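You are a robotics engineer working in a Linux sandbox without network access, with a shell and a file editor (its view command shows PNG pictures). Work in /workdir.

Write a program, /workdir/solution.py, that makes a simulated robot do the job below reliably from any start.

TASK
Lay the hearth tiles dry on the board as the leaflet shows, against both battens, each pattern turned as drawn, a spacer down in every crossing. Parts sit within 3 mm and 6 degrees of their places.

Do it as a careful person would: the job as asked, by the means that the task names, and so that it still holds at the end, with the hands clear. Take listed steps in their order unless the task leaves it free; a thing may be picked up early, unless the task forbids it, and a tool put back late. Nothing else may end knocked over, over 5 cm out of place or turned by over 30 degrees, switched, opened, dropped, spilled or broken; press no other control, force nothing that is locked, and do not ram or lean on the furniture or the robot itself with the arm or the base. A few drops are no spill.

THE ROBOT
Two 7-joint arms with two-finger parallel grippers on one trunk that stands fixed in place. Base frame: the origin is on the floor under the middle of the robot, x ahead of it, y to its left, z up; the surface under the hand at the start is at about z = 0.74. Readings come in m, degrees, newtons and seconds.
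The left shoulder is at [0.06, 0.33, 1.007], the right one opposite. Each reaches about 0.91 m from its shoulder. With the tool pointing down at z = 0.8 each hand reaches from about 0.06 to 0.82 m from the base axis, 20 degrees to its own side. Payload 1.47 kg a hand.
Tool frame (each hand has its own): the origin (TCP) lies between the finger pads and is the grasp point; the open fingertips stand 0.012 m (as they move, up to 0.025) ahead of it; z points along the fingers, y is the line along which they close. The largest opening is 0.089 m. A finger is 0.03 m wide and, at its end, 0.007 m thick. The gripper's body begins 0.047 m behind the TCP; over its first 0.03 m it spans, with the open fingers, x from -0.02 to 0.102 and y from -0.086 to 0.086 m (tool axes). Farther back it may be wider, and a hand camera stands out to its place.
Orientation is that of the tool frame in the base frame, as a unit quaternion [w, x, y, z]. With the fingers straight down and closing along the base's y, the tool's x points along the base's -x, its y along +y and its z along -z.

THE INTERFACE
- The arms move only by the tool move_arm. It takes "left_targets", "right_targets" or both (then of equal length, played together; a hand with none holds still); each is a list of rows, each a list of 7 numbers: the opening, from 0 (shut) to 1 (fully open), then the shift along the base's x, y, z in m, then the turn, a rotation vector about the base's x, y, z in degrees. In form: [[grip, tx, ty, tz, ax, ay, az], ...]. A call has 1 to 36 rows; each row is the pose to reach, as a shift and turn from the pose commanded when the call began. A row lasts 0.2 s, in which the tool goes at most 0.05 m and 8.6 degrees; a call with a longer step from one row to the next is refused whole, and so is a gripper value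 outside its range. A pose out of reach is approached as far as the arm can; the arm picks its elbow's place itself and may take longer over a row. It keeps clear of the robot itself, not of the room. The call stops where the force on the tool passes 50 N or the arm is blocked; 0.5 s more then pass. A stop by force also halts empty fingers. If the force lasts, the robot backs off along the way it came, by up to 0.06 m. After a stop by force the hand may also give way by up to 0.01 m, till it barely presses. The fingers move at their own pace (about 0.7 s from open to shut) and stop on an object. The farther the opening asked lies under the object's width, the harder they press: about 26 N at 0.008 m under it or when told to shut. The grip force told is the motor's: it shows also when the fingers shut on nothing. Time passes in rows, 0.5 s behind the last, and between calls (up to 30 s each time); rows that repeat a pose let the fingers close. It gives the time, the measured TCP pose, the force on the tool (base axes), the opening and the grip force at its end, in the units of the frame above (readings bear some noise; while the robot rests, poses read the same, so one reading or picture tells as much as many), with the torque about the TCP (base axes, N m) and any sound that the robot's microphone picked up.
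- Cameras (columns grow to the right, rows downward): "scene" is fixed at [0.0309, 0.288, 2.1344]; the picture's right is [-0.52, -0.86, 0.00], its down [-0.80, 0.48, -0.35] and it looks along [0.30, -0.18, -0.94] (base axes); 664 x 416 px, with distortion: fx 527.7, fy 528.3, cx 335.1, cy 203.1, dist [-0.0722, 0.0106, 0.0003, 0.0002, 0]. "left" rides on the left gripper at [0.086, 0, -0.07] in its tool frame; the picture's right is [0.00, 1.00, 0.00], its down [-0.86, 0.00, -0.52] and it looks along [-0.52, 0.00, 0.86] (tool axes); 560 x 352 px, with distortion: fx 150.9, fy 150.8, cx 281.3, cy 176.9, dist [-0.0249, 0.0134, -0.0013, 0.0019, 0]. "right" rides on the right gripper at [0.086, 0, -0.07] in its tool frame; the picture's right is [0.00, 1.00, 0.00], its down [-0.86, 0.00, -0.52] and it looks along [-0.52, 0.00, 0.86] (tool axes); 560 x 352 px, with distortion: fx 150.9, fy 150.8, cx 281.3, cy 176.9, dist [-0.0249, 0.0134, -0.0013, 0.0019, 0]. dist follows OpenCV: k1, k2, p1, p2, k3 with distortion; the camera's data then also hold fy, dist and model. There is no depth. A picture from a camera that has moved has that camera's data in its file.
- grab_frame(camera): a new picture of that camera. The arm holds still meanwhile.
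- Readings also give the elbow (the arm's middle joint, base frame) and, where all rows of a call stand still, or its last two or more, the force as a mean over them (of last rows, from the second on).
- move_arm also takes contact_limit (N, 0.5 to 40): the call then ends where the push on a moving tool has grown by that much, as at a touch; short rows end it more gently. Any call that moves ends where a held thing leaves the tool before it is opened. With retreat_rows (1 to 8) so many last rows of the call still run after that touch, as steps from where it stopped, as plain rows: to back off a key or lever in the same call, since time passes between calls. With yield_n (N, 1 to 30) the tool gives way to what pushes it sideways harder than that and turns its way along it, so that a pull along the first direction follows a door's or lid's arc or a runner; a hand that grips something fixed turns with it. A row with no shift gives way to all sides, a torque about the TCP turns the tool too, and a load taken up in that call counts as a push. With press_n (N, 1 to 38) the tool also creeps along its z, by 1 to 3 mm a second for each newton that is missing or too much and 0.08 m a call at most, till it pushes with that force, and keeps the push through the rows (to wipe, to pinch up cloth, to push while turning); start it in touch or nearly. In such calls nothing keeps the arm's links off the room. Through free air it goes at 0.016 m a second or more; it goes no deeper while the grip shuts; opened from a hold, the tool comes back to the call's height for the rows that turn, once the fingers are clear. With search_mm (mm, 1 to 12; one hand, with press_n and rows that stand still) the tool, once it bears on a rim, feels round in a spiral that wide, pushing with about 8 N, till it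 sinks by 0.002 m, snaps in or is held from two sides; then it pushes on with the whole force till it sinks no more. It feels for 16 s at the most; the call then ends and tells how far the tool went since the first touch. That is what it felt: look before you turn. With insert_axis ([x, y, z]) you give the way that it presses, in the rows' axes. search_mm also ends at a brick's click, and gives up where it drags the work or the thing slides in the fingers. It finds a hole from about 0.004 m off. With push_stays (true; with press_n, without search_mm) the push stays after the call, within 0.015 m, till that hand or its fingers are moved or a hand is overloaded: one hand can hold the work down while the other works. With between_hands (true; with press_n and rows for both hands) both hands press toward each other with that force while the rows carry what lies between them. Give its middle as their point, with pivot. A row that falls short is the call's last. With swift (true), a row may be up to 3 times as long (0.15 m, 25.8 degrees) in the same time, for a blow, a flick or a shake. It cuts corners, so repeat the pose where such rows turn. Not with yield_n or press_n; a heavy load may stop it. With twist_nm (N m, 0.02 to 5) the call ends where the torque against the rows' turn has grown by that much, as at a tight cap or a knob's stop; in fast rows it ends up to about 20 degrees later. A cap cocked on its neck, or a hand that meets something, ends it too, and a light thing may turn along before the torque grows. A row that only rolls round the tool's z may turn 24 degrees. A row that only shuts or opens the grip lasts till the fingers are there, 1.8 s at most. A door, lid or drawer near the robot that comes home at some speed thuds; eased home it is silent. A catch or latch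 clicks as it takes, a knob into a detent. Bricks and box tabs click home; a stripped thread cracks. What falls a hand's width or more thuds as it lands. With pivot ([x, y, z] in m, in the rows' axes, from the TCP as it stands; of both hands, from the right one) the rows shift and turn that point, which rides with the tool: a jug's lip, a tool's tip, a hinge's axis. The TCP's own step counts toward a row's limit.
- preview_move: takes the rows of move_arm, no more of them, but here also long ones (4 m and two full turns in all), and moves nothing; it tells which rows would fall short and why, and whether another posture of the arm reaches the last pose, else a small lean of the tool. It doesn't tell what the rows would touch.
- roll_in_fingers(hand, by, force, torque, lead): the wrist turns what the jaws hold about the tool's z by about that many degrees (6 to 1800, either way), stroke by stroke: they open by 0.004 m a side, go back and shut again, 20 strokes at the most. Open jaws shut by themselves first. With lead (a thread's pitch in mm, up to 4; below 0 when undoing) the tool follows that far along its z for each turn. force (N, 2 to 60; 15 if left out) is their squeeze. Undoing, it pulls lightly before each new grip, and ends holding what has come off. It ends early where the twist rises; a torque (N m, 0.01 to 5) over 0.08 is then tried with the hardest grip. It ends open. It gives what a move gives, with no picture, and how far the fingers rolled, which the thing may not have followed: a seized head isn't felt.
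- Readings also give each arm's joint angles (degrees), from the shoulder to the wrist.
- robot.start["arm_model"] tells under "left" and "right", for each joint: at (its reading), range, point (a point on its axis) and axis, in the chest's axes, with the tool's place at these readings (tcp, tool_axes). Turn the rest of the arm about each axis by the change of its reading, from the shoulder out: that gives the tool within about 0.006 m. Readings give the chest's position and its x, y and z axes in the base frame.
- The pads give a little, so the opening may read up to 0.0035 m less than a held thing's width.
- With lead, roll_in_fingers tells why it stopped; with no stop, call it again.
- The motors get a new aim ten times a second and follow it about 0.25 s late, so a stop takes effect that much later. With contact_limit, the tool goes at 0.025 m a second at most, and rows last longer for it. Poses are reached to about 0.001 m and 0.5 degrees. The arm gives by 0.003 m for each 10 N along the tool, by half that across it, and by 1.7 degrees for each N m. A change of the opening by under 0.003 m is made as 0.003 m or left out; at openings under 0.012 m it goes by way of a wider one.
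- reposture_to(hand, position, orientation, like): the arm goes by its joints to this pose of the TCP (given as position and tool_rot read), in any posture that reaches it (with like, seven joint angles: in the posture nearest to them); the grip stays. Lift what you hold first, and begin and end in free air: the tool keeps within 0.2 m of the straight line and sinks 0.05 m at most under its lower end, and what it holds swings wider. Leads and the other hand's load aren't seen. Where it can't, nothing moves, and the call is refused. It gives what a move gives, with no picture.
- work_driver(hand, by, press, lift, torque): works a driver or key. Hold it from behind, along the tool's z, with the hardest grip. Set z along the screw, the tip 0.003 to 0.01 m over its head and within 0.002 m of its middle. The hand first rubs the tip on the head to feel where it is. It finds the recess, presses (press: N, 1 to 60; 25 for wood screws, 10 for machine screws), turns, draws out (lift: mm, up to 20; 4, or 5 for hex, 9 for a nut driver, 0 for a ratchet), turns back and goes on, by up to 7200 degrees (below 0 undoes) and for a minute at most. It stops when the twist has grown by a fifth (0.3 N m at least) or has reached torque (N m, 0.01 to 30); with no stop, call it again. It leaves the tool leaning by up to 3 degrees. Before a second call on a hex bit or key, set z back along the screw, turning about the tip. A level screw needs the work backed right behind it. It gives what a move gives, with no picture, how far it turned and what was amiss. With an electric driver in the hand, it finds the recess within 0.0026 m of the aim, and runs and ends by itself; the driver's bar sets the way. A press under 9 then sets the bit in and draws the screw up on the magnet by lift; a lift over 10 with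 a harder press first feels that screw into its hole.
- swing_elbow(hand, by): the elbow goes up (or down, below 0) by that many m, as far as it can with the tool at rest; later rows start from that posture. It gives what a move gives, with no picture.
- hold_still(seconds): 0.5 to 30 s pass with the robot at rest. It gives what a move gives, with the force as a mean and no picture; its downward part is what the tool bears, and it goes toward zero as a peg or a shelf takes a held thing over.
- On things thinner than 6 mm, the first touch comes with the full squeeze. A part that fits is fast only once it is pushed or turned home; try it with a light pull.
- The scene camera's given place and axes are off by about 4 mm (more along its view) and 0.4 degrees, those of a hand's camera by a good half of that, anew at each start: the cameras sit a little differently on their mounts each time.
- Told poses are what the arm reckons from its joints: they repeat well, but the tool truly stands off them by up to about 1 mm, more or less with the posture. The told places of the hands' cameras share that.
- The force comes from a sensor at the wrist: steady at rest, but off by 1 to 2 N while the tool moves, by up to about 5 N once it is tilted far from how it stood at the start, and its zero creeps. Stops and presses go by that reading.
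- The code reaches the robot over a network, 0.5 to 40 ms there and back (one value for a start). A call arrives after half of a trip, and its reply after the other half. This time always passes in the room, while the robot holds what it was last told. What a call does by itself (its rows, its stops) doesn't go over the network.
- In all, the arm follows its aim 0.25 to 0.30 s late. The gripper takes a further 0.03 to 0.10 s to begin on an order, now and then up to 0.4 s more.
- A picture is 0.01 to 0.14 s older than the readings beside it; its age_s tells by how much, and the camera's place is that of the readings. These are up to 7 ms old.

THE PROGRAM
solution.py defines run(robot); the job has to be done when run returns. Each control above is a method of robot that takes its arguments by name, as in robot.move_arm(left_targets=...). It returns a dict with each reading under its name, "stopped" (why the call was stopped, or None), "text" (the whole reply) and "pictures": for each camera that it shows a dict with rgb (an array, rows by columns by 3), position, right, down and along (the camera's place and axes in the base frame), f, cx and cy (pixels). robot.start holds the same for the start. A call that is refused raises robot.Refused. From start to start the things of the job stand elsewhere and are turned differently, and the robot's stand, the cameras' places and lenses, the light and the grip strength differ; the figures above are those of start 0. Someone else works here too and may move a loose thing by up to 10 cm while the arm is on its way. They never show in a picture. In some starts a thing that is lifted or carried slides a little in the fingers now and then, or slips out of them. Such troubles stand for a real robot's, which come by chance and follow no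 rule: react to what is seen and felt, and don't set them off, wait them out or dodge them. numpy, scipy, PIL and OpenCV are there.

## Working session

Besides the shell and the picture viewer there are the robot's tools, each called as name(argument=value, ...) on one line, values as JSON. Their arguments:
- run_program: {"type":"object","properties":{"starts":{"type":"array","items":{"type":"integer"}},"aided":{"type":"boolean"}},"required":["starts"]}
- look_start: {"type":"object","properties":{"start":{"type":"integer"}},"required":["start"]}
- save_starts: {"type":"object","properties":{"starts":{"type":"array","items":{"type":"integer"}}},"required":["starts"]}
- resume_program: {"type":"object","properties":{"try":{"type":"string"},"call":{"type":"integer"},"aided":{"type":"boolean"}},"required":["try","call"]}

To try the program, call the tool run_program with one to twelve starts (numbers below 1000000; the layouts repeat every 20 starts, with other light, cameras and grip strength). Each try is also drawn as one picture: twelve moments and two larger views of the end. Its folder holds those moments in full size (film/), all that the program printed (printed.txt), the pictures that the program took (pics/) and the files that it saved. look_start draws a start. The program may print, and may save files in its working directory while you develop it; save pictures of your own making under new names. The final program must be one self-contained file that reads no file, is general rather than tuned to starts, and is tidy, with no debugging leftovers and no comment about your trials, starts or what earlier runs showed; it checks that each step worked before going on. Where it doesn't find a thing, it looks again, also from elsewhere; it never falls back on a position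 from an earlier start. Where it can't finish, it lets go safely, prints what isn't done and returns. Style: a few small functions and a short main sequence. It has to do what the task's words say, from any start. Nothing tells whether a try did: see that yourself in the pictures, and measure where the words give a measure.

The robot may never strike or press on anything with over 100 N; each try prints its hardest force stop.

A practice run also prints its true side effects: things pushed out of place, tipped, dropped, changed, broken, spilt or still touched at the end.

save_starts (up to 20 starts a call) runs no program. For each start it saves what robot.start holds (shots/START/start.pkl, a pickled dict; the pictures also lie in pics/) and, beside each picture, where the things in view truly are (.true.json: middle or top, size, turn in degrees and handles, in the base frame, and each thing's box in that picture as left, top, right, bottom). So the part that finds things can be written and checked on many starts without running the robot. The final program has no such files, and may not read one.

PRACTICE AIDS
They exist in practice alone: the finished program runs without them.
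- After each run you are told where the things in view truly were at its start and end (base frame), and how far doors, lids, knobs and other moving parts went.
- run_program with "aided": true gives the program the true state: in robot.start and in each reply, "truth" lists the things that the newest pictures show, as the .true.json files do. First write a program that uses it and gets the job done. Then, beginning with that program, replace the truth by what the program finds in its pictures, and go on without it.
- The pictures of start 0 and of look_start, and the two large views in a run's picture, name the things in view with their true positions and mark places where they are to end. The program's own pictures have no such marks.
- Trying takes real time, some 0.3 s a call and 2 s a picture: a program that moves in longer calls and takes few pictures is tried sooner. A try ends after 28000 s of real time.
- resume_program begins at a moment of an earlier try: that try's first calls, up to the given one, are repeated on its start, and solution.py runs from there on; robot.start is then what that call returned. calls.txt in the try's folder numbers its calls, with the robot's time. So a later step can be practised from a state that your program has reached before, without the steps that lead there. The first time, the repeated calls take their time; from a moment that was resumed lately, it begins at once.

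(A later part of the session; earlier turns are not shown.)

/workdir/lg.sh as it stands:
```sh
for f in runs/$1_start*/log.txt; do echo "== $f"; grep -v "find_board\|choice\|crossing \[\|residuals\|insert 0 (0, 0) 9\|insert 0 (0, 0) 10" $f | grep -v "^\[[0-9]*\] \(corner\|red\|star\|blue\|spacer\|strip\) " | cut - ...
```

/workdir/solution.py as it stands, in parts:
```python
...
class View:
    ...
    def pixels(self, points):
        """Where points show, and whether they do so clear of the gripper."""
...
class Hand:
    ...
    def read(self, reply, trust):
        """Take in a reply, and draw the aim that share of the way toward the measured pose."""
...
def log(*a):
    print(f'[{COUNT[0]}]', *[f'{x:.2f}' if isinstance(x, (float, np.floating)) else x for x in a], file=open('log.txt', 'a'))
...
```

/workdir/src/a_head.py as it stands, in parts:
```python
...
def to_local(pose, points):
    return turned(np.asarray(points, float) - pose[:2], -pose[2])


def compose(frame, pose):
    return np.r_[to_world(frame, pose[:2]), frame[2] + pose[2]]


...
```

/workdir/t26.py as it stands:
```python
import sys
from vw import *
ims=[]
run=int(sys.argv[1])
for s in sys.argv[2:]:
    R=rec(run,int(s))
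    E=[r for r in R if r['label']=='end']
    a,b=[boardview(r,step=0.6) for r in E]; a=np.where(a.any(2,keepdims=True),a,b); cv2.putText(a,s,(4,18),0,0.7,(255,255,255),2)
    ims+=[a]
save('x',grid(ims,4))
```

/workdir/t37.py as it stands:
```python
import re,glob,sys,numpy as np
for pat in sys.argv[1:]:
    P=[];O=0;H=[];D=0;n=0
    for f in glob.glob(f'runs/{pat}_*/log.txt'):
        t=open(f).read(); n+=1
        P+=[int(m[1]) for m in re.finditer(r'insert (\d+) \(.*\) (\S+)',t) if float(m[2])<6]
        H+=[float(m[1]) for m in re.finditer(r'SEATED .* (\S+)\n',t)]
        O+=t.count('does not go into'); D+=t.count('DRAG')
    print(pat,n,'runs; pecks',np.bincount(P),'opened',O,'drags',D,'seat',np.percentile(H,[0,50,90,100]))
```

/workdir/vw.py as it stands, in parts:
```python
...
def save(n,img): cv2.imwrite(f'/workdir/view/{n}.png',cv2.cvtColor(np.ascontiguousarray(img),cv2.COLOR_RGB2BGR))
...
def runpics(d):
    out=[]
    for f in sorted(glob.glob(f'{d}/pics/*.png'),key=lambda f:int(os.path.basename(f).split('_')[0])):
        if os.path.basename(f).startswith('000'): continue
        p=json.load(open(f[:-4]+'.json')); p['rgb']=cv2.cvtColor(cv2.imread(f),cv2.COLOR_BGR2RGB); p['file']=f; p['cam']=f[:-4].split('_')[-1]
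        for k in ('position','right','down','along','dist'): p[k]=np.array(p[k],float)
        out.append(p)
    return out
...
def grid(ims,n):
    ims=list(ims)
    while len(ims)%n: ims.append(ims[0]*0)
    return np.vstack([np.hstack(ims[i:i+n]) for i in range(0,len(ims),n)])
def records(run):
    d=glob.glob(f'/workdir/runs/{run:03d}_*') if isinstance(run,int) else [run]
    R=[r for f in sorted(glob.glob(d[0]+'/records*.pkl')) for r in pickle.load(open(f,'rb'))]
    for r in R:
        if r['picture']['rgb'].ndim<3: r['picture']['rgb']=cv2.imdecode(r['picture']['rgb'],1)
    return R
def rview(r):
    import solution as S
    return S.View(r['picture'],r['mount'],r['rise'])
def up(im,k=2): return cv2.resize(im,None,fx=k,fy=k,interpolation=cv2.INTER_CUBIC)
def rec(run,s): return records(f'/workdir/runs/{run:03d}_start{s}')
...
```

run_program(starts=[68,69,72,73,74,76,78,79])

```text
start 68: the program ran to its end; ended at 1503 s after 809 calls; force stops 0; side effects: none; picture: runs/046_start68/film.png
truly, at the start (base frame, m): tile layout board middle [0.615, 0.09, 0.75], turned -90.0 degrees; black and red corner tile middle [0.587, 0.434, 0.745], turned -157.0 degrees; plain red tile middle [0.502, 0.267, 0.745], turned 174.0 degrees; plain red tile middle [0.505, -0.197, 0.745], turned 11.0 degrees; black and red corner tile middle [0.497, -0.096, 0.745], turned -5.0 degrees; beige star tile middle [0.687, -0.207, 0.745], turned -25.0 degrees; blue half rosette tile middle [0.726, 0.298, 0.745], turned -105.0 degrees; blue half rosette tile middle [0.596, -0.086, 0.745], turned -167.0 degrees; beige star tile middle [0.445, 0.446, 0.745], turned 163.0 degrees; black and red corner tile middle [0.606, 0.298, 0.745], turned -61.0 degrees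; plain red tile middle [0.764, 0.46, 0.745], turned 76.0 degrees; plain red tile middle [0.584, -0.176, 0.745], turned -4.0 degrees; black and red corner tile middle [0.697, -0.094, 0.745], turned -7.0 degrees; green tile spacer middle [0.402, 0.271, 0.753], turned -67.0 degrees; green tile spacer middle [0.47, 0.129, 0.753], turned -81.0 degrees; green tile spacer middle [0.446, 0.228, 0.753], turned 87.0 degrees
truly, at the end (base frame, m): tile layout board middle [0.615, 0.09, 0.75], turned -90.0 degrees; black and red corner tile middle [0.571, 0.172, 0.758], turned 0.0 degrees; plain red tile middle [0.681, 0.116, 0.758], turned 180.0 degrees; plain red tile middle [0.57, 0.116, 0.758], turned 0.0 degrees; black and red corner tile middle [0.681, 0.006, 0.758], turned -180.0 degrees; beige star tile middle [0.626, 0.007, 0.758], turned 0.0 degrees; blue half rosette tile middle [0.626, 0.117, 0.758], turned -89.0 degrees; blue half rosette tile middle [0.626, 0.061, 0.758], turned 90.0 degrees; beige star tile middle [0.625, 0.172, 0.758], turned 90.0 degrees; black and red corner tile middle [0.681, 0.171, 0.758], turned -90.0 degrees; plain red tile middle [0.57, 0.061, 0.758], turned 0.0 degrees; plain red tile middle [0.681, 0.061, 0.758], turned 0.0 degrees; black and red corner tile middle [0.57, 0.007, 0.758], turned 90.0 degrees; green tile spacer middle [0.597, 0.034, 0.768], turned -90.0 degrees; green tile spacer middle [0.653, 0.144, 0.768], turned -91.0 degrees; green tile spacer middle [0.598, 0.144, 0.768], turned 90.0 degrees

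start 69: the program ran to its end; ended at 2162 s after 1125 calls; force stops 0; side effects: none; picture: runs/046_start69/film.png
truly, at the start (base frame, m): tile layout board middle [0.464, 0.09, 0.75], turned -86.0 degrees; black and red corner tile middle [0.484, 0.352, 0.745], turned -88.0 degrees; plain red tile middle [0.34, 0.304, 0.745], turned -32.0 degrees; plain red tile middle [0.383, -0.185, 0.745], turned 3.0 degrees; black and red corner tile middle [0.363, -0.094, 0.745], turned -79.0 degrees; beige star tile middle [0.606, -0.186, 0.745], turned 27.0 degrees; blue half rosette tile middle [0.584, 0.302, 0.745], turned -88.0 degrees; blue half rosette tile middle [0.481, -0.105, 0.745], turned -88.0 degrees; beige star tile middle [0.374, 0.44, 0.745], turned 25.0 degrees; black and red corner tile middle [0.44, 0.275, 0.745], turned -90.0 degrees; plain red tile middle [0.71, 0.346, 0.745], turned -12.0 degrees; plain red tile middle [0.513, -0.187, 0.745], turned -112.0 degrees; black and red corner tile middle [0.594, -0.096, 0.745], turned -4.0 degrees; green tile spacer middle [0.308, 0.206, 0.753], turned 4.0 degrees; green tile spacer middle [0.265, 0.198, 0.753], turned -89.0 degrees; green tile spacer middle [0.282, 0.028, 0.753], turned -147.0 degrees
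truly, at the end (base frame, m): tile layout board middle [0.464, 0.09, 0.75], turned -86.0 degrees; black and red corner tile middle [0.416, 0.168, 0.758], turned 4.0 degrees; plain red tile middle [0.528, 0.121, 0.758], turned -86.0 degrees; plain red tile middle [0.419, 0.113, 0.758], turned 4.0 degrees; black and red corner tile middle [0.536, 0.011, 0.758], turned -176.0 degrees; beige star tile middle [0.481, 0.006, 0.758], turned 94.0 degrees; blue half rosette tile middle [0.477, 0.062, 0.758], turned 94.0 degrees; blue half rosette tile middle [0.474, 0.117, 0.758], turned -86.0 degrees; beige star tile middle [0.47, 0.172, 0.758], turned 4.0 degrees; black and red corner tile middle [0.524, 0.176, 0.758], turned -86.0 degrees; plain red tile middle [0.423, 0.059, 0.758], turned -86.0 degrees; plain red tile middle [0.532, 0.066, 0.758], turned -86.0 degrees; black and red corner tile middle [0.427, 0.004, 0.758], turned 94.0 degrees; green tile spacer middle [0.499, 0.146, 0.768], turned 4.0 degrees; green tile spacer middle [0.452, 0.033, 0.768], turned -86.0 degrees; green tile spacer middle [0.448, 0.088, 0.768], turned -86.0 degrees

start 72: the program ran to its end; ended at 1387 s after 723 calls; force stops 0; side effects: none; picture: runs/046_start72/film.png
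truly, at the start (base frame, m): tile layout board middle [0.527, -0.118, 0.75], turned -91.0 degrees; black and red corner tile middle [0.557, 0.248, 0.745], turned -44.0 degrees; plain red tile middle [0.384, 0.083, 0.745], turned -76.0 degrees; plain red tile middle [0.436, -0.418, 0.745], turned 75.0 degrees; black and red corner tile middle [0.429, -0.312, 0.745], turned -2.0 degrees; beige star tile middle [0.631, -0.414, 0.745], turned 122.0 degrees; blue half rosette tile middle [0.617, 0.06, 0.745], turned -82.0 degrees; blue half rosette tile middle [0.528, -0.314, 0.745], turned -5.0 degrees; beige star tile middle [0.379, 0.175, 0.745], turned -83.0 degrees; black and red corner tile middle [0.498, 0.092, 0.745], turned -7.0 degrees; plain red tile middle [0.648, 0.195, 0.745], turned 5.0 degrees; plain red tile middle [0.531, -0.419, 0.745], turned -61.0 degrees; black and red corner tile middle [0.61, -0.299, 0.745], turned -9.0 degrees; green tile spacer middle [0.309, 0.055, 0.753], turned -54.0 degrees; green tile spacer middle [0.336, 0.008, 0.753], turned -133.0 degrees; green tile spacer middle [0.321, -0.135, 0.753], turned -8.0 degrees
truly, at the end (base frame, m): tile layout board middle [0.527, -0.118, 0.75], turned -91.0 degrees; black and red corner tile middle [0.483, -0.035, 0.758], turned -1.0 degrees; plain red tile middle [0.482, -0.091, 0.758], turned -91.0 degrees; plain red tile middle [0.592, -0.149, 0.758], turned 89.0 degrees; black and red corner tile middle [0.591, -0.205, 0.758], turned 179.0 degrees; beige star tile middle [0.535, -0.203, 0.758], turned 178.0 degrees; blue half rosette tile middle [0.537, -0.147, 0.758], turned 88.0 degrees; blue half rosette tile middle [0.537, -0.092, 0.758], turned -92.0 degrees; beige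 star tile middle [0.539, -0.037, 0.758], turned -92.0 degrees; black and red corner tile middle [0.594, -0.039, 0.758], turned -91.0 degrees; plain red tile middle [0.481, -0.146, 0.758], turned -1.0 degrees; plain red tile middle [0.594, -0.094, 0.758], turned -1.0 degrees; black and red corner tile middle [0.48, -0.201, 0.758], turned 89.0 degrees; green tile spacer middle [0.508, -0.174, 0.768], turned -91.0 degrees; green tile spacer middle [0.51, -0.064, 0.768], turned 179.0 degrees; green tile spacer middle [0.563, -0.176, 0.768], turned -2.0 degrees

start 73: the program ran to its end; ended at 1408 s after 711 calls; force stops 0; side effects: none; picture: runs/046_start73/film.png
truly, at the start (base frame, m): tile layout board middle [0.465, 0.04, 0.75], turned -90.0 degrees; black and red corner tile middle [0.453, 0.302, 0.745], turned -94.0 degrees; plain red tile middle [0.367, 0.231, 0.745], turned -4.0 degrees; plain red tile middle [0.352, -0.23, 0.745], turned 47.0 degrees; black and red corner tile middle [0.378, -0.14, 0.745], turned 11.0 degrees; beige star tile middle [0.571, -0.249, 0.745], turned 72.0 degrees; blue half rosette tile middle [0.581, 0.218, 0.745], turned -73.0 degrees; blue half rosette tile middle [0.453, -0.141, 0.745], turned -176.0 degrees; beige star tile middle [0.428, 0.399, 0.745], turned -153.0 degrees; black and red corner tile middle [0.472, 0.219, 0.745], turned -91.0 degrees; plain red tile middle [0.63, 0.332, 0.745], turned 21.0 degrees; plain red tile middle [0.464, -0.237, 0.745], turned -34.0 degrees; black and red corner tile middle [0.55, -0.168, 0.745], turned -163.0 degrees; green tile spacer middle [0.273, 0.161, 0.753], turned -79.0 degrees; green tile spacer middle [0.302, 0.076, 0.753], turned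 -114.0 degrees; green tile spacer middle [0.3, 0.006, 0.753], turned 153.0 degrees
truly, at the end (base frame, m): tile layout board middle [0.465, 0.04, 0.75], turned -90.0 degrees; black and red corner tile middle [0.421, 0.122, 0.758], turned 0.0 degrees; plain red tile middle [0.531, 0.068, 0.758], turned 0.0 degrees; plain red tile middle [0.421, 0.068, 0.758], turned 90.0 degrees; black and red corner tile middle [0.42, -0.042, 0.758], turned 90.0 degrees; beige star tile middle [0.476, -0.043, 0.758], turned 90.0 degrees; blue half rosette tile middle [0.476, 0.068, 0.758], turned -90.0 degrees; blue half rosette tile middle [0.476, 0.013, 0.758], turned 90.0 degrees; beige star tile middle [0.476, 0.122, 0.758], turned 180.0 degrees; black and red corner tile middle [0.531, 0.122, 0.758], turned -90.0 degrees; plain red tile middle [0.42, 0.013, 0.758], turned 0.0 degrees; plain red tile middle [0.531, 0.013, 0.758], turned 0.0 degrees; black and red corner tile middle [0.531, -0.043, 0.758], turned 180.0 degrees; green tile spacer middle [0.448, 0.095, 0.768], turned -90.0 degrees; green tile spacer middle [0.504, 0.095, 0.768], turned -90.0 degrees; green tile spacer middle [0.504, 0.04, 0.768], turned -180.0 degrees

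start 74: the program ran to its end; ended at 1347 s after 679 calls; force stops 0; side effects: none; picture: runs/046_start74/film.png
truly, at the start (base frame, m): tile layout board middle [0.565, -0.06, 0.75], turned -90.0 degrees; black and red corner tile middle [0.532, 0.265, 0.745], turned 95.0 degrees; plain red tile middle [0.453, 0.148, 0.745], turned 48.0 degrees; plain red tile middle [0.433, -0.354, 0.745], turned 3.0 degrees; black and red corner tile middle [0.446, -0.257, 0.745], turned -161.0 degrees; beige star tile middle [0.691, -0.347, 0.745], turned -23.0 degrees; blue half rosette tile middle [0.653, 0.131, 0.745], turned 30.0 degrees; blue half rosette tile middle [0.6, -0.239, 0.745], turned 93.0 degrees; beige star tile middle [0.447, 0.246, 0.745], turned -2.0 degrees; black and red corner tile middle [0.556, 0.13, 0.745], turned -66.0 degrees; plain red tile middle [0.616, 0.215, 0.745], turned -165.0 degrees; plain red tile middle [0.551, -0.362, 0.745], turned -11.0 degrees; black and red corner tile middle [0.692, -0.245, 0.745], turned 142.0 degrees; green tile spacer middle [0.396, 0.028, 0.753], turned 90.0 degrees; green tile spacer middle [0.376, 0.091, 0.753], turned -85.0 degrees; green tile spacer middle [0.391, -0.041, 0.753], turned -93.0 degrees
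truly, at the end (base frame, m): tile layout board middle [0.565, -0.06, 0.75], turned -90.0 degrees; black and red corner tile middle [0.521, 0.021, 0.758], turned 0.0 degrees; plain red tile middle [0.521, -0.034, 0.758], turned 0.0 degrees; plain red tile middle [0.631, -0.088, 0.758], turned 0.0 degrees; black and red corner tile middle [0.521, -0.143, 0.758], turned 90.0 degrees; beige star tile middle [0.576, -0.143, 0.758], turned 0.0 degrees; blue half rosette tile middle [0.577, -0.088, 0.758], turned 90.0 degrees; blue half rosette tile middle [0.576, -0.033, 0.758], turned -90.0 degrees; beige star tile middle [0.576, 0.022, 0.758], turned 0.0 degrees; black and red corner tile middle [0.631, 0.021, 0.758], turned -90.0 degrees; plain red tile middle [0.521, -0.088, 0.758], turned 180.0 degrees; plain red tile middle [0.631, -0.033, 0.758], turned 0.0 degrees; black and red corner tile middle [0.631, -0.143, 0.758], turned 180.0 degrees; green tile spacer middle [0.604, -0.006, 0.768], turned 90.0 degrees; green tile spacer middle [0.548, -0.116, 0.768], turned -90.0 degrees; green tile spacer middle [0.604, -0.116, 0.768], turned -90.0 degrees

start 76: the program ran to its end; ended at 1399 s after 701 calls; force stops 0; side effects: none; picture: runs/046_start76/film.png
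truly, at the start (base frame, m): tile layout board middle [0.635, 0.052, 0.75], turned -91.0 degrees; black and red corner tile middle [0.587, 0.414, 0.745], turned -73.0 degrees; plain red tile middle [0.524, 0.236, 0.745], turned 0.0 degrees; plain red tile middle [0.534, -0.254, 0.745], turned -51.0 degrees; black and red corner tile middle [0.54, -0.168, 0.745], turned 4.0 degrees; beige star tile middle [0.742, -0.222, 0.745], turned 173.0 degrees; blue half rosette tile middle [0.725, 0.269, 0.745], turned 117.0 degrees; blue half rosette tile middle [0.621, -0.146, 0.745], turned -2.0 degrees; beige star tile middle [0.497, 0.324, 0.745], turned 122.0 degrees; black and red corner tile middle [0.611, 0.255, 0.745], turned -131.0 degrees; plain red tile middle [0.717, 0.408, 0.745], turned -63.0 degrees; plain red tile middle [0.618, -0.237, 0.745], turned -76.0 degrees; black and red corner tile middle [0.721, -0.123, 0.745], turned -3.0 degrees; green tile spacer middle [0.391, 0.101, 0.753], turned 57.0 degrees; green tile spacer middle [0.4, 0.057, 0.753], turned -98.0 degrees; green tile spacer middle [0.466, 0.041, 0.753], turned -78.0 degrees
truly, at the end (base frame, m): tile layout board middle [0.635, 0.052, 0.75], turned -91.0 degrees; black and red corner tile middle [0.594, 0.135, 0.758], turned -2.0 degrees; plain red tile middle [0.702, 0.078, 0.758], turned -1.0 degrees; plain red tile middle [0.592, 0.081, 0.758], turned -2.0 degrees; black and red corner tile middle [0.699, -0.032, 0.758], turned 179.0 degrees; beige star tile middle [0.645, -0.031, 0.758], turned 178.0 degrees; blue half rosette tile middle [0.647, 0.079, 0.758], turned -92.0 degrees; blue half rosette tile middle [0.646, 0.025, 0.758], turned 88.0 degrees; beige star tile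 middle [0.649, 0.134, 0.758], turned 89.0 degrees; black and red corner tile middle [0.703, 0.132, 0.758], turned -91.0 degrees; plain red tile middle [0.59, 0.026, 0.758], turned -91.0 degrees; plain red tile middle [0.701, 0.023, 0.758], turned -1.0 degrees; black and red corner tile middle [0.589, -0.029, 0.758], turned 89.0 degrees; green tile spacer middle [0.619, 0.053, 0.768], turned 89.0 degrees; green tile spacer middle [0.621, 0.107, 0.768], turned -91.0 degrees; green tile spacer middle [0.675, 0.106, 0.768], turned -91.0 degrees

start 78: the program ran to its end; ended at 1338 s after 680 calls; force stops 0; side effects: none; picture: runs/046_start78/film.png
truly, at the start (base frame, m): tile layout board middle [0.458, -0.01, 0.75], turned -89.0 degrees; black and red corner tile middle [0.572, 0.274, 0.745], turned -129.0 degrees; plain red tile middle [0.295, 0.203, 0.745], turned -173.0 degrees; plain red tile middle [0.377, -0.304, 0.745], turned 178.0 degrees; black and red corner tile middle [0.347, -0.195, 0.745], turned -18.0 degrees; beige star tile middle [0.635, -0.271, 0.745], turned -133.0 degrees; blue half rosette tile middle [0.574, 0.183, 0.745], turned -79.0 degrees; blue half rosette tile middle [0.448, -0.213, 0.745], turned 93.0 degrees; beige star tile middle [0.461, 0.288, 0.745], turned 10.0 degrees; black and red corner tile middle [0.472, 0.204, 0.745], turned -75.0 degrees; plain red tile middle [0.598, 0.377, 0.745], turned -120.0 degrees; plain red tile middle [0.501, -0.307, 0.745], turned -93.0 degrees; black and red corner tile middle [0.54, -0.205, 0.745], turned -2.0 degrees; green tile spacer middle [0.252, 0.09, 0.753], turned -88.0 degrees; green tile spacer middle [0.295, 0.14, 0.753], turned -104.0 degrees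; green tile spacer middle [0.294, 0.052, 0.753], turned -125.0 degrees
truly, at the end (base frame, m): tile layout board middle [0.458, -0.01, 0.75], turned -89.0 degrees; black and red corner tile middle [0.414, -0.093, 0.758], turned 91.0 degrees; plain red tile middle [0.524, 0.017, 0.758], turned -179.0 degrees; plain red tile middle [0.414, 0.016, 0.758], turned -180.0 degrees; black and red corner tile middle [0.414, 0.071, 0.758], turned 0.0 degrees; beige star tile middle [0.469, -0.093, 0.758], turned -90.0 degrees; blue half rosette tile middle [0.468, 0.017, 0.758], turned -90.0 degrees; blue half rosette tile middle [0.469, -0.038, 0.758], turned 90.0 degrees; beige star tile middle [0.468, 0.072, 0.758], turned 1.0 degrees; black and red corner tile middle [0.523, 0.073, 0.758], turned -90.0 degrees; plain red tile middle [0.414, -0.039, 0.758], turned -179.0 degrees; plain red tile middle [0.525, -0.038, 0.758], turned -89.0 degrees; black and red corner tile middle [0.525, -0.093, 0.758], turned -179.0 degrees; green tile spacer middle [0.441, -0.066, 0.768], turned -89.0 degrees; green tile spacer middle [0.441, 0.044, 0.768], turned -90.0 degrees; green tile spacer middle [0.496, 0.044, 0.768], turned -90.0 degrees

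start 79: the program ran to its end; ended at 1867 s after 993 calls; force stops 0; side effects: none; picture: runs/046_start79/film.png
truly, at the start (base frame, m): tile layout board middle [0.465, 0.09, 0.75], turned -90.0 degrees; black and red corner tile middle [0.488, 0.408, 0.745], turned -15.0 degrees; plain red tile middle [0.381, 0.32, 0.745], turned 127.0 degrees; plain red tile middle [0.413, -0.213, 0.745], turned 26.0 degrees; black and red corner tile middle [0.37, -0.119, 0.745], turned 1.0 degrees; beige star tile middle [0.657, -0.196, 0.745], turned 110.0 degrees; blue half rosette tile middle [0.584, 0.273, 0.745], turned -79.0 degrees; blue half rosette tile middle [0.462, -0.12, 0.745], turned -3.0 degrees; beige star tile middle [0.393, 0.412, 0.745], turned 134.0 degrees; black and red corner tile middle [0.467, 0.284, 0.745], turned -82.0 degrees; plain red tile middle [0.59, 0.356, 0.745], turned -61.0 degrees; plain red tile middle [0.56, -0.195, 0.745], turned 138.0 degrees; black and red corner tile middle [0.578, -0.096, 0.745], turned 7.0 degrees; green tile spacer middle [0.289, 0.246, 0.753], turned -58.0 degrees; green tile spacer middle [0.309, 0.19, 0.753], turned -81.0 degrees; green tile spacer middle [0.301, 0.054, 0.753], turned -33.0 degrees
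truly, at the end (base frame, m): tile layout board middle [0.465, 0.09, 0.75], turned -90.0 degrees; black and red corner tile middle [0.421, 0.172, 0.758], turned 0.0 degrees; plain red tile middle [0.531, 0.116, 0.758], turned 90.0 degrees; beige star tile middle [0.476, 0.005, 0.758], turned 180.0 degrees; blue half rosette tile middle [0.476, 0.062, 0.758], turned 89.0 degrees; blue half rosette tile middle [0.477, 0.117, 0.758], turned -90.0 degrees; beige star tile middle [0.477, 0.171, 0.758], turned 90.0 degrees; black and red corner tile middle [0.531, 0.172, 0.758], turned -90.0 degrees; plain red tile middle [0.421, 0.117, 0.758], turned -90.0 degrees; plain red tile middle [0.531, 0.061, 0.758], turned -180.0 degrees; black and red corner tile middle [0.531, 0.006, 0.758], turned -180.0 degrees; green tile spacer middle [0.504, 0.144, 0.768], turned -90.0 degrees; green tile spacer middle [0.504, 0.089, 0.768], turned 0.0 degrees; green tile spacer middle [0.504, 0.034, 0.768], turned 179.0 degrees; green tile spacer middle [0.449, 0.089, 0.768], turned 0.0 degrees; green tile spacer middle [0.449, 0.144, 0.768], turned -90.0 degrees
```

```bash
cd /workdir && python t37.py 046; sh lg.sh 046 150 | grep -v "CHECK\|LAID\|SEATED\|insert 0\|survey\|gauge\|  board "; python t26.py 46 68 69 72 73 74 76 78 79
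```

```text
046 8 runs; pecks [27  5  6  1  2  1  2  0  2  1  0  1] opened 9 drags 32 seat [-0.9 -0.6 -0.4 -0.3]
== runs/046_start68/log.txt
[97] STOP stopped in row 6 (left hand): the held thing left the tool; the commanded pose is now the measured one
[97] TROUBLE a part slipped from the left hand
[104]   lies [(0.18, [603.0, 298.0, 746.0], 294, 0)] []
[110]   lies [(0.18, [602.0, 298.0, 746.0], 294, 0)] []
[139]   grip 42.00
[140] TROUBLE the red part is not in the grip
[147]   lies [(0.57, [571.0, 267.0, 746.0], 84, 0)] []
[153]   lies [(0.52, [570.0, 268.0, 746.0], 84, 0)] []
[351] STOP stopped in row 7 (left hand): the held thing left the tool; the commanded pose is now the measured one
[351] TROUBLE a part slipped from the left hand
[357]   lies [(0.1, [502.0, 132.0, 766.0], 95, 1)] []
[363]   lies [(0.08, [502.0, 132.0, 766.0], 96, 1)] []
[416]   insert 2 (-0.8, 0) 0.70
[487]   down 6.77 52.00
[564]   insert 8 (-0.8, -0.7) 3.60
[637]   OPEN blue [-1.7  0.5] 
[642]   DRAG left blue [0.5 1.7] [-0.23 -0.5 ]
[644]   OPEN blue [0.7 0.5] 
[649]   DRAG left blue [ 0.5 -0.7] [0.12 0.01]
[651]   OPEN red [-1.1 -0. ] 
[656]   DRAG left red [0.  1.1] [ 0.11 -0.11]
[658]   OPEN red [ 1.3 -0.7] 
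[663]   DRAG left red [-0.7 -1.3] [0.03 0.32]
[663] TROUBLE the spacer does not go into its crossing
[670]   lies [(0.1, [379.0, 37.0, 753.0], 40, 2)] []
[736]   inspect strip [ 430.95 -108.86   76.17] 4.11 0.58
== runs/046_start69/log.txt
[203] STOP stopped in row 6 (left hand): the held thing left the tool; the commanded pose is now the measured one
[203] TROUBLE a part slipped from the left hand
[210]   lies [(0.26, [379.0, 426.0, 746.0], 22, 0)] []
[296]   DRAG left blue [-1.66  1.62] [ 0.4  -0.32]
[307] STOP stopped in row 11 (right hand): the held thing left the tool; the commanded pose is now the measured one
[307] TROUBLE a part slipped from the right hand
[314]   lies [(0.35, [544.0, -105.0, 746.0], 58, 0)] []
[406]   OPEN corner [-1.73  0.  ] 
[411]   DRAG left corner [-0.07  1.02] [ 0.1  -0.24]
[413]   OPEN red [0.   0.56] 
[415]   OPEN star [-0.57 -1.28] 
[420]   DRAG left star [-1.28 -0.09] [ 0.22 -0.09]
[422]   OPEN blue [ 0.67 -0.73] 
[427]   DRAG left blue [-0.68 -0.72] [-0.05  0.17]
[427] TROUBLE the spacer does not go into its crossing
[434]   lies [(0.08, [309.0, 204.0, 753.0], 7, 4)] []
[456]   insert 6 (0.8, -0.7) -0.30
[485]   insert 5 (0.8, 0.7) 0.10
[559]   OPEN red [-1.08  0.56] 
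[564]   DRAG left red [-0.08  1.08] [-0.06 -0.27]
[568]   OPEN corner [0.67 0.  ] 
[573]   DRAG left corner [ 0.05 -0.67] [-0.06  0.21]
[575]   OPEN blue [-0.48 -0.09] 
[577]   OPEN star [ 1.22 -1.37] 
[582]   DRAG left star [-1.28 -1.32] [0.33 0.45]
[582] TROUBLE the spacer does not go into its crossing
[589]   lies [(0.08, [296.0, -29.0, 753.0], 85, 0)] []
[621]   insert 11 (0, 1.4) -0.10
[684]   UNFOLD right [-126.0, 67.7, 132.9, 142.1, -42.8, 95.1, -93.0]
[725]   down 5.90 52.00
[769]   insert 6 (0.8, -0.7) 0.40
[842]   OPEN blue [-0.48  0.51] 
[847]   DRAG left blue [0.48 0.52] [-0.35 -0.2 ]
[849]   OPEN blue [0.2  1.71] 
[854]   DRAG left blue [ 1.72 -0.08] [ 0.1 -0.2]
[856]   OPEN red [-0.   -0.73] 
[861]   DRAG left red [-0.73 -0.05] [ 0.29 -0.06]
[863]   OPEN red [ 0.03 -1.28] 
[868]   DRAG left red [-1.28 -0.12] [0.34 0.08]
[868] TROUBLE the spacer does not go into its crossing
[875]   lies [(0.1, [283.0, 26.0, 752.0], 32, 3)] []
[888]   insert 1 (0.8, 0) -0.30
[962]   OPEN blue [-1.13  0.  ] 
[967]   DRAG left blue [-0.08  1.12] [-0.   -0.45]
[970]   OPEN star [0.   1.16] 
[975]   DRAG left star [1.15 0.08] [-0.16 -0.04]
[978]   OPEN red [-1.13 -0.64] 
[983]   DRAG left red [-0.72  1.08] [ 0.09 -0.13]
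[986]   OPEN corner [ 0.07 -0.68] 
[991]   DRAG left corner [-0.68 -0.12] [0.2  0.23]
[991] TROUBLE the spacer does not go into its crossing
[995]   UNFOLD left [-125.9, 68.0, 132.7, 142.1, -42.9, 95.3, -92.8]
[1002]   lies [(0.08, [266.0, 197.0, 752.0], 1, 1)] []
[1021]   UNFOLD left [-107.1, 87.1, 132.8, 139.5, -53.1, 113.7, -78.3]
== runs/046_start72/log.txt
[392]   inspect red [360.15 101.69  15.02] 30.93 0.96
[444]   push right 1 0 0 from 15.78 0.00 0.29 STOPPED
[452]   DRAG right red [10.42  0.39] [-0.43 -0.03]
[586]   OPEN blue [-1.12  1.08] 
[591]   DRAG right blue [1.11 1.09] [-0.02 -0.15]
[593]   OPEN star [0.   0.48] 
[595]   OPEN red [-0.52 -0.  ] 
[597]   OPEN corner [ 1.31 -0.68] 
[602]   DRAG right corner [-0.71 -1.29] [0.29 0.22]
[602] TROUBLE the spacer does not go into its crossing
[609]   lies [(0.08, [307.0, 54.0, 752.0], 36, 0)] []
== runs/046_start73/log.txt
[197]   UNFOLD right [-136.0, 59.5, 136.2, 143.6, -36.8, 87.6, -100.1]
[260] STOP stopped in row 13 (right hand): the held thing left the tool; the commanded pose is now the measured one
[260] TROUBLE a part slipped from the right hand
[267]   lies [(0.24, [462.0, -55.0, 758.0], 127, 0)] []
[357]   insert 2 (-0.8, 0) 0.40
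[380]   insert 1 (0.8, 0) 0.40
[394] STOP stopped in row 5 (left hand): the held thing left the tool; the commanded pose is now the measured one
[394] TROUBLE a part slipped from the left hand
[401]   lies [(0.19, [453.0, 304.0, 746.0], 263, 0)] []
[457]   UNFOLD right [-112.5, 81.8, 132.1, 140.4, -50.8, 108.1, -82.5]
[466] STOP stopped in row 6 (left hand): the held thing left the tool; the commanded pose is now the measured one
[466] TROUBLE a part slipped from the left hand
[473]   lies [(0.53, [636.0, 336.0, 746.0], 5, 0)] []
[509] STOP stopped in row 16 (right hand): the held thing left the tool; the commanded pose is now the measured one
[509] TROUBLE a part slipped from the right hand
[516]   lies [(0.18, [411.0, -58.0, 758.0], 84, 0)] []
[541]   UNFOLD right [-123.9, 70.1, 132.5, 142.0, -44.4, 97.0, -91.2]
[597]   insert 2 (-0.8, 0) 1.00
[623]   push right 0 0 0 from 8.85 -0.08 1.00 STOPPED
[633]   UNFOLD right [-112.7, 81.4, 131.9, 140.3, -50.5, 107.9, -82.6]
[644]   down 3.03 18.00
== runs/046_start74/log.txt
[207] STOP stopped in row 5 (left hand): the held thing left the tool; the commanded pose is now the measured one
[207] TROUBLE a part slipped from the left hand
[214]   lies [(0.2, [452.0, 247.0, 746.0], 2, 0)] []
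[281]   down 4.00 52.00
[362]   insert 2 (-0.8, 0) 0.90
[449] STOP stopped in row 6 (left hand): the held thing left the tool; the commanded pose is now the measured one
[449] TROUBLE a part slipped from the left hand
[456]   lies [(0.59, [614.0, 213.0, 746.0], 27, 0)] []
[487] STOP stopped in row 9 (right hand): the held thing left the tool; the commanded pose is now the measured one
[487] TROUBLE a part slipped from the right hand
[494]   lies [(0.22, [458.0, -237.0, 746.0], 175, 0)] []
[606]   UNFOLD left [-125.8, 68.3, 132.8, 142.3, -43.2, 95.2, -92.6]
[609]   inspect strip [ 358.63 -322.54  103.62] 2.69 0.53
== runs/046_start76/log.txt
[138]   push left 1 0 0 from 15.18 1.20 0.34 STOPPED
[258] STOP stopped in row 5 (right hand): the held thing left the tool; the commanded pose is now the measured one
[258] TROUBLE a part slipped from the right hand
[265]   lies [(0.22, [621.0, -145.0, 746.0], -1, 0)] []
[331]   insert 1 (0.8, 0) 0.60
[352]   insert 1 (0.8, 0) 0.80
[388] STOP stopped in row 12 (left hand): the held thing left the tool; the commanded pose is now the measured one
[388] TROUBLE a part slipped from the left hand
[395]   lies [(0.2, [591.0, 303.0, 746.0], 309, 0)] []
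[399] STOP stopped in row 7 (left hand): the held thing left the tool; the commanded pose is now the measured one
[399] TROUBLE a part slipped from the left hand
[406]   lies [(0.21, [591.0, 298.0, 746.0], 305, 0)] []
[412]   lies [(0.18, [592.0, 299.0, 746.0], 305, 0)] []
[538]   insert 1 (0.8, 0) 0.70
[559]   UNFOLD left [-127.8, 66.5, 133.1, 142.4, -41.8, 93.5, -94.5]
[584]   insert 3 (0, 0.7) 0.50
[650]   UNFOLD right [-128.2, 66.3, 133.5, 142.7, -41.7, 93.3, -94.4]
== runs/046_start78/log.txt
[208] STOP stopped in row 8 (left hand): the held thing left the tool; the commanded pose is now the measured one
[208] TROUBLE a part slipped from the left hand
[215]   lies [(0.23, [457.0, 249.0, 746.0], 6, 0)] []
[221]   lies [(0.18, [456.0, 249.0, 746.0], 6, 0)] []
[370]   insert 4 (0, -0.7) 0.60
[415]   push right 0 0 0 from 7.60 0.00 0.11 STOPPED
[482]   inspect corner [572.19 274.67 230.28] 0.69 0.57
[565]   insert 2 (-0.8, 0) 0.30
[646]   BOARD not seen 60
== runs/046_start79/log.txt
[95] TROUBLE the fingers met something beside the corner part
[102]   lies [(0.28, [514.0, 321.0, 746.0], 282, 0)] []
[108]   lies [(0.2, [514.0, 321.0, 746.0], 282, 0)] []
[360]   insert 8 (-0.8, -0.7) 0.90
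[452]   OPEN red [-0.   0.5] 
[454]   OPEN corner [1.9 0. ] 
[459]   DRAG left corner [ 0.  -1.9] [0.16 0.44]
[461]   OPEN blue [-0.5 -0.7] 
[466]   DRAG left blue [-0.7  0.5] [ 0.14 -0.18]
[468]   OPEN star [ 1.3 -0.7] 
[473]   DRAG left star [-0.7 -1.3] [0.11 0.08]
[473] TROUBLE the spacer does not go into its crossing
[480]   lies [(0.08, [290.0, 126.0, 752.0], -51, 2)] []
[544]   OPEN red [-0.5  0.5] 
[546]   OPEN corner [0.7 0.5] 
[551]   DRAG left corner [ 0.  -0.7] [0.22 0.23]
[553]   OPEN blue [-1.1 -0. ] 
[558]   DRAG left blue [-0.   1.1] [-0.14 -0.31]
[560]   OPEN star [ 0.  -0.7] 
[565]   DRAG left star [-0.7 -0. ] [ 0.02 -0.03]
[565] TROUBLE the spacer does not go into its crossing
[572]   lies [(0.08, [290.0, 127.0, 752.0], 36, 1)] []
[600]   insert 9 (1.6, 0) -0.70
[637]   DRAG left corner [1.4 1.2] [-0.24 -0.22]
[810]   OPEN blue [-0.5  0. ] 
[812]   OPEN blue [0.1 1.1] 
[817]   DRAG left blue [ 1.1 -0.1] [-0.14  0.  ]
[819]   OPEN red [-0.5 -0.7] 
[824]   DRAG left red [-0.7  0.5] [-0.07 -0.2 ]
[826]   OPEN red [ 1.3 -0.7] 
[831]   DRAG left red [-0.7 -1.3] [0.23 0.52]
[831] TROUBLE the spacer does not go into its crossing
[838]   lies [(0.07, [264.0, 2.0, 752.0], 61, 1)] []
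[856]   insert 4 (0, -0.7) -0.40
[880]   insert 2 (-0.8, 0) 0.30
[890]   inspect strip [290.44 351.35  57.27] 0.78 0.58
[899]   UNFOLD left [-140.8, 55.6, 138.4, 144.0, -33.5, 84.8, -103.7]
```

View /workdir/view/x.png

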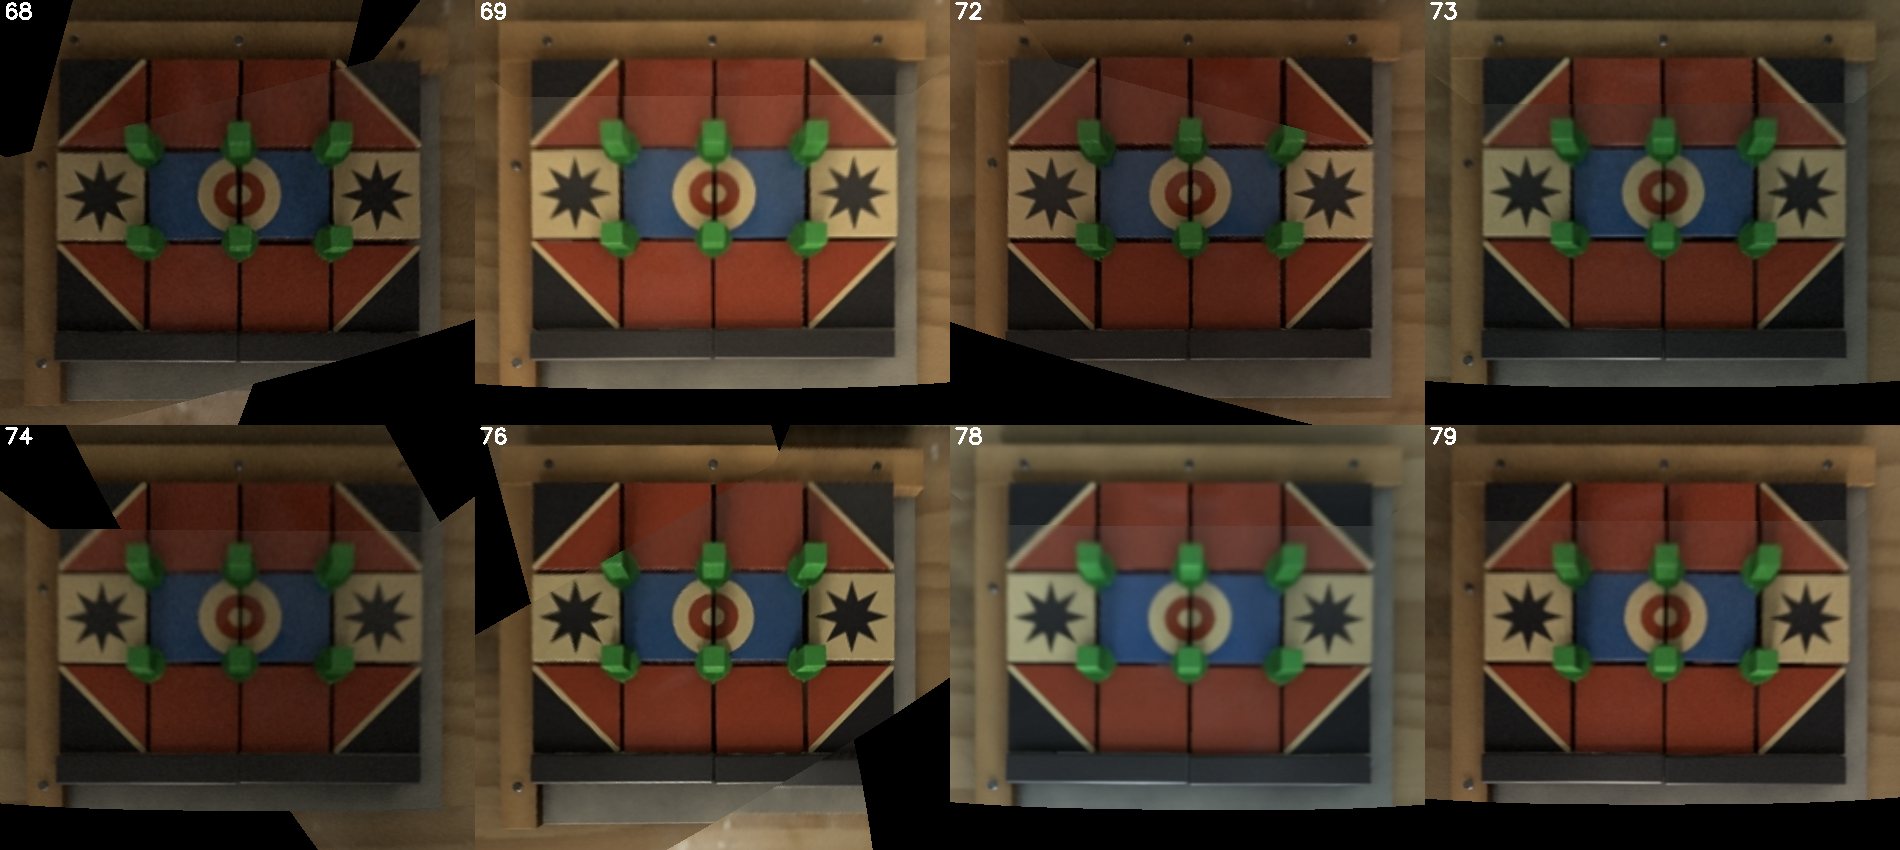

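```bash
cd /workdir && cat > t38.py <<'E'
import glob,sys,numpy as np,vw,solution as S
np.set_printoptions(precision=2,suppress=True,linewidth=200)
N=np.array([(26+55*c,-26-55*r) for r in range(3) for c in range(4)]+[(55*c-1.5,1.5-55*r) for r in(1,2) for c in(1,2,3)])
for pat in sys.argv[1:]:
    A=[]
    for d in sorted(glob.glob(f'runs/{pat}_*')):
        R=[r for r in vw.records(d) if r['label']=='landed' and len(r['laid'])==20 and r['place'] is not None and r['kind']!='strip']
        e=np.zeros((18,2))
        for r in R: i=np.linalg.norm(N-r['pose'][:2],axis=1).argmin(); e[i]=r['place'][:2]-N[i]
        A.append(e)
    A=np.array(A); n=np.linalg.norm(A,axis=2)
    print(pat,'tiles worst per run',np.sort(n[:,:12].max(1)),'\n  spacers',np.sort(n[:,12:].max(1)),'\n  col mean x',A[:,:12,0].reshape(-1,4).mean(0),'row mean y',A[:,:12,1].reshape(-1,3,4).mean((0,2)))
E
python t38.py '04[123]' 046
python - <<'E'
import numpy as np, solution as S, vw
T={68:((615,90),[(571,172),(681,116),(570,116),(681,6),(626,7),(626,117),(626,61),(625,172),(681,171),(570,61),(681,61),(570,7),(597,34),(653,144),(598,144)]),
69:((464,90),[(416,168),(528,121),(419,113),(536,11),(481,6),(477,62),(474,117),(470,172),(524,176),(423,59),(532,66),(427,4),(499,146),(452,33),(448,88)]),
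72:((527,-118),[(483,-35),(482,-91),(592,-149),(591,-205),(535,-203),(537,-147),(537,-92),(539,-37),(594,-39),(481,-146),(594,-94),(480,-201),(508,-174),(510,-64),(563,-176)]),
73:((465,40),[(421,122),(531,68),(421,68),(420,-42),(476,-43),(476,68),(476,13),(476,122),(531,122),(420,13),(531,13),(531,-43),(448,95),(504,95),(504,40)]),
74:((565,-60),[(521,21),(521,-34),(631,-88),(521,-143),(576,-143),(577,-88),(576,-33),(576,22),(631,21),(521,-88),(631,-33),(631,-143),(604,-6),(548,-116),(604,-116)]),
76:((635,52),[(594,135),(702,78),(592,81),(699,-32),(645,-31),(647,79),(646,25),(649,134),(703,132),(590,26),(701,23),(589,-29),(619,53),(621,107),(675,106)]),
78:((458,-10),[(414,-93),(524,17),(414,16),(414,71),(469,-93),(468,17),(469,-38),(468,72),(523,73),(414,-39),(525,-38),(525,-93),(441,-66),(441,44),(496,44)]),
79:((465,90),[(421,172),(531,116),(476,5),(476,62),(477,117),(477,171),(531,172),(421,117),(531,61),(531,6),(504,144),(504,89),(504,34),(449,89),(449,144)])}
N=np.array([(26+55*c,-26-55*r) for r in range(3) for c in range(4)]+[(55*c-1.5,1.5-55*r) for r in(1,2) for c in(1,2,3)])
for s,(b,L) in T.items():
    y=np.median([r['board'][2] for r in vw.rec(46,s) if r['label']=='landed'])
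    B=S.compose(np.array([*b,y]),np.r_[-S.BOARD_MIDDLE,0]); q=S.to_local(B,np.array(L))
    print(s,np.sort(np.linalg.norm(q[:,None]-N,axis=2).min(1))[-3:].round(1))
E
grep -h "insert\|crossing\|SEATED\|LAID" runs/046_start69/log.txt runs/046_start79/log.txt | cut -c1-90 | pr -2 -t -w 170
```

```text
04[123] tiles worst per run [1.11 1.12 1.13 1.28 1.38 1.56 1.77 1.78 1.81 1.95 2.18 2.28 2.31 2.35 2.69] 
  spacers [1.02 1.06 1.5  1.52 1.58 1.7  1.82 1.88 1.94 2.22 2.65 3.07 3.14 3.15 3.65] 
  col mean x [0.17 0.29 0.64 1.09] row mean y [-0.2  -0.5  -0.55]
046 tiles worst per run [0.89 1.02 1.14 1.41 1.46 1.63 1.71 1.72] 
  spacers [0.92 0.96 0.98 0.98 1.49 1.68 1.72 2.05] 
  col mean x [-0.05  0.02 -0.16  0.25] row mean y [-0.15 -0.17 -0.17]
68 [1.4 1.4 1.6]
69 [1.2 1.9 2. ]
72 [2.  2.1 2.5]
73 [1.  1.4 1.4]
74 [1.1 1.1 1.1]
76 [1.2 1.3 1.4]
78 [1.1 1.2 1.2]
79 [1.  1.5 2. ]
[116]	LAID [-1.65 -0.34] 0.00 0.15						     [1050]   LAID [-0.29 -2.47] 0.34 1.00
[142]	LAID [-1.05 -0.34] 0.00 0.40						     [1078]   LAID [-0.17 -2.18] 0.27 1.00
[170]	LAID [-0.45 -0.39] 0.00 0.39						     [132]   LAID [ 0.2 -0.4] 0.00 0.20
[195]	LAID [0.27 0.17] 0.00 0.20						     [158]   LAID [-1.	-0.4] 0.00 0.33
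[233]	LAID [ 0.1  -0.98] 0.00 0.11						     [187]   LAID [ 0.2 -0.4] 0.00 0.39
[261]	LAID [ 0.1  -1.03] 0.00 0.25						     [215]   LAID [0.8 0.2] 0.00 0.20
[291]	LAID [-1.74 -1.54] 1.20 0.25						     [242]   LAID [-0.4 -0.4] 0.00 0.10
[298]	LAID [0.64 0.9 ] 0.00 0.20						     [270]   LAID [ 0.2 -0.4] 0.00 0.27
[337]	LAID [ 0.1  -0.98] 0.00 0.15						     [301]   LAID [ 0.2 -0.4] 0.00 0.22
[348]	crossing [0.36 0.88] 0.14						     [330]   LAID [ 0.8 -0.4] 0.00 0.12
[352]	insert 0 (0, 0) 9.60							     [340]   crossing [ 0.3 -0.3] 0.13
[427] TROUBLE the spacer does not go into its crossing				     [344]   insert 0 (0, 0) 9.90
[440]	crossing [0. 0.] 0.12							     [360]   insert 8 (-0.8, -0.7) 0.90
[444]	insert 0 (0, 0) 8.70							     [366]   SEATED [-0.2 -0.4] 1.20 0.52 -0.70
[456]	insert 6 (0.8, -0.7) -0.30						     [375]   crossing [-0.3  0. ] 0.14
[462]	SEATED [-0.18  0.21] 3.60 0.49 -0.40					     [379]   insert 0 (0, 0) 0.90
[471]	crossing [-0.34 -0.58] 0.11						     [385]   SEATED [-0.2 -0.4] 1.20 0.52 -0.90
[475]	insert 0 (0, 0) 9.20							     [394]   crossing [-1.2  0.3] 0.19
[485]	insert 5 (0.8, 0.7) 0.10						     [398]   insert 0 (0, 0) 9.10
[491]	SEATED [-0.74  0.86] 2.40 0.54 -0.50					     [473] TROUBLE the spacer does not go into its crossing
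[500]	crossing [-0.62 -0.25] 0.24						     [486]   crossing [-0.  0.] 0.18
[504]	insert 0 (0, 0) 9.80							     [490]   insert 0 (0, 0) 8.40
[582] TROUBLE the spacer does not go into its crossing				     [565] TROUBLE the spacer does not go into its crossing
[595]	crossing [ 0.3	-0.02] 0.19						     [578]   crossing [ 0.3 -0.3] 0.10
[599]	insert 0 (0, 0) 8.70							     [582]   insert 0 (0, 0) 8.00
[621]	insert 11 (0, 1.4) -0.10						     [600]   insert 9 (1.6, 0) -0.70
[627]	SEATED [-0.74  0.86] 3.60 0.51 -0.40					     [606]   SEATED [-0.2 -0.4] 6.00 0.55 -0.90
[655]	LAID [-1.01 -0.3 ] 0.00 0.22						     [632]   LAID [-1.6	 1.4] 0.00 0.27
[683]	LAID [ 0.14 -1.03] 0.00 0.45						     [639]   LAID [-0.	-0.2] 0.00 0.26
[712]	LAID [-1.1  -0.98] 0.00 0.48						     [666]   LAID [-0.4 -0.4] 0.00 0.38
[742]	LAID [ 0.74 -0.47] 0.00 0.27						     [696]   LAID [0.2 0.2] 0.00 0.51
[753]	crossing [ 0.6	-0.04] 0.17						     [722]   LAID [1.4 0.2] 0.00 0.26
[757]	insert 0 (0, 0) 9.40							     [733]   crossing [0.3 0.3] 0.07
[769]	insert 6 (0.8, -0.7) 0.40						     [737]   insert 0 (0, 0) 1.00
[775]	SEATED [-0.27 -0.98] 3.60 0.45 -0.50					     [743]   SEATED [-0.2 -0.4] 1.20 0.50 -0.90
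[784]	crossing [0. 0.] 0.24							     [752]   crossing [-0.3 -0. ] 0.18
[788]	insert 0 (0, 0) 9.80							     [756]   insert 0 (0, 0) 9.60
[868] TROUBLE the spacer does not go into its crossing				     [831] TROUBLE the spacer does not go into its crossing
[882]	crossing [0.62 0.26] 0.07						     [844]   crossing [ 0.3 -0. ] 0.10
[886]	insert 0 (0, 0) 8.60							     [848]   insert 0 (0, 0) 8.60
[888]	insert 1 (0.8, 0) -0.30							     [856]   insert 4 (0, -0.7) -0.40
[894]	SEATED [-0.83 -0.34] 3.60 0.50 -0.60					     [862]   SEATED [ 1.  -0.4] 6.00 0.53 -0.70
[903]	crossing [ 0.58 -0.34] 0.20						     [872]   crossing [0.3 0. ] 0.12
[907]	insert 0 (0, 0) 9.60							     [876]   insert 0 (0, 0) 9.30
[991] TROUBLE the spacer does not go into its crossing				     [880]   insert 2 (-0.8, 0) 0.30
[1009]	 crossing [ 0.56 -0.64] 0.10						     [886]   SEATED [0.4 0.8] 0.00 0.52 -0.70
[1013]	 insert 0 (0, 0) -0.50							     [915]   LAID [-0.48 -2.19] 0.25 1.00
[1019]	 SEATED [-0.19	0.21] 3.60 0.51 -0.40					     [945]   LAID [ 0.38 -1.37] 0.35 1.00
```

```bash
cd /workdir && cat > t39.py <<'E'
import sys,re
from vw import *
import solution as S
ims=[]
for s in map(int,sys.argv[2:]):
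    run=int(sys.argv[1]); R=rec(run,s); L=open(f'runs/{run:03d}_start{s}/log.txt').read().split('\n')
    for k,r in enumerate(R):
        if r['label']=='held' and r['kind']=='spacer':
            nxt=[l for l in L if l and int(l[1:l.index(']')])>r['call'] and ('SEATED' in l or 'does not go' in l)][0]
            ins=[l for l in L if 'insert' in l and r['call']<int(l[1:l.index(']')])<=int(nxt[1:nxt.index(']')])][-1]
            v=rview(r); c=v.pixels(r['position']-(0,0,30))[0].astype(int)
            im=up(r['picture']['rgb'][c[1]-26:c[1]+22,c[0]-20:c[0]+20],5); im=np.clip(im*2.0,0,255).astype('u1')
            cv2.putText(im,f"{s} {r['hand'][0]} {'FAIL' if 'does' in nxt else ins.split()[2]}",(2,14),0,0.5,(255,255,0),1); ims.append(im)
save('x',grid(ims,9))
E
python t39.py 46 69 79 74 73
```

```text
(no output)
```

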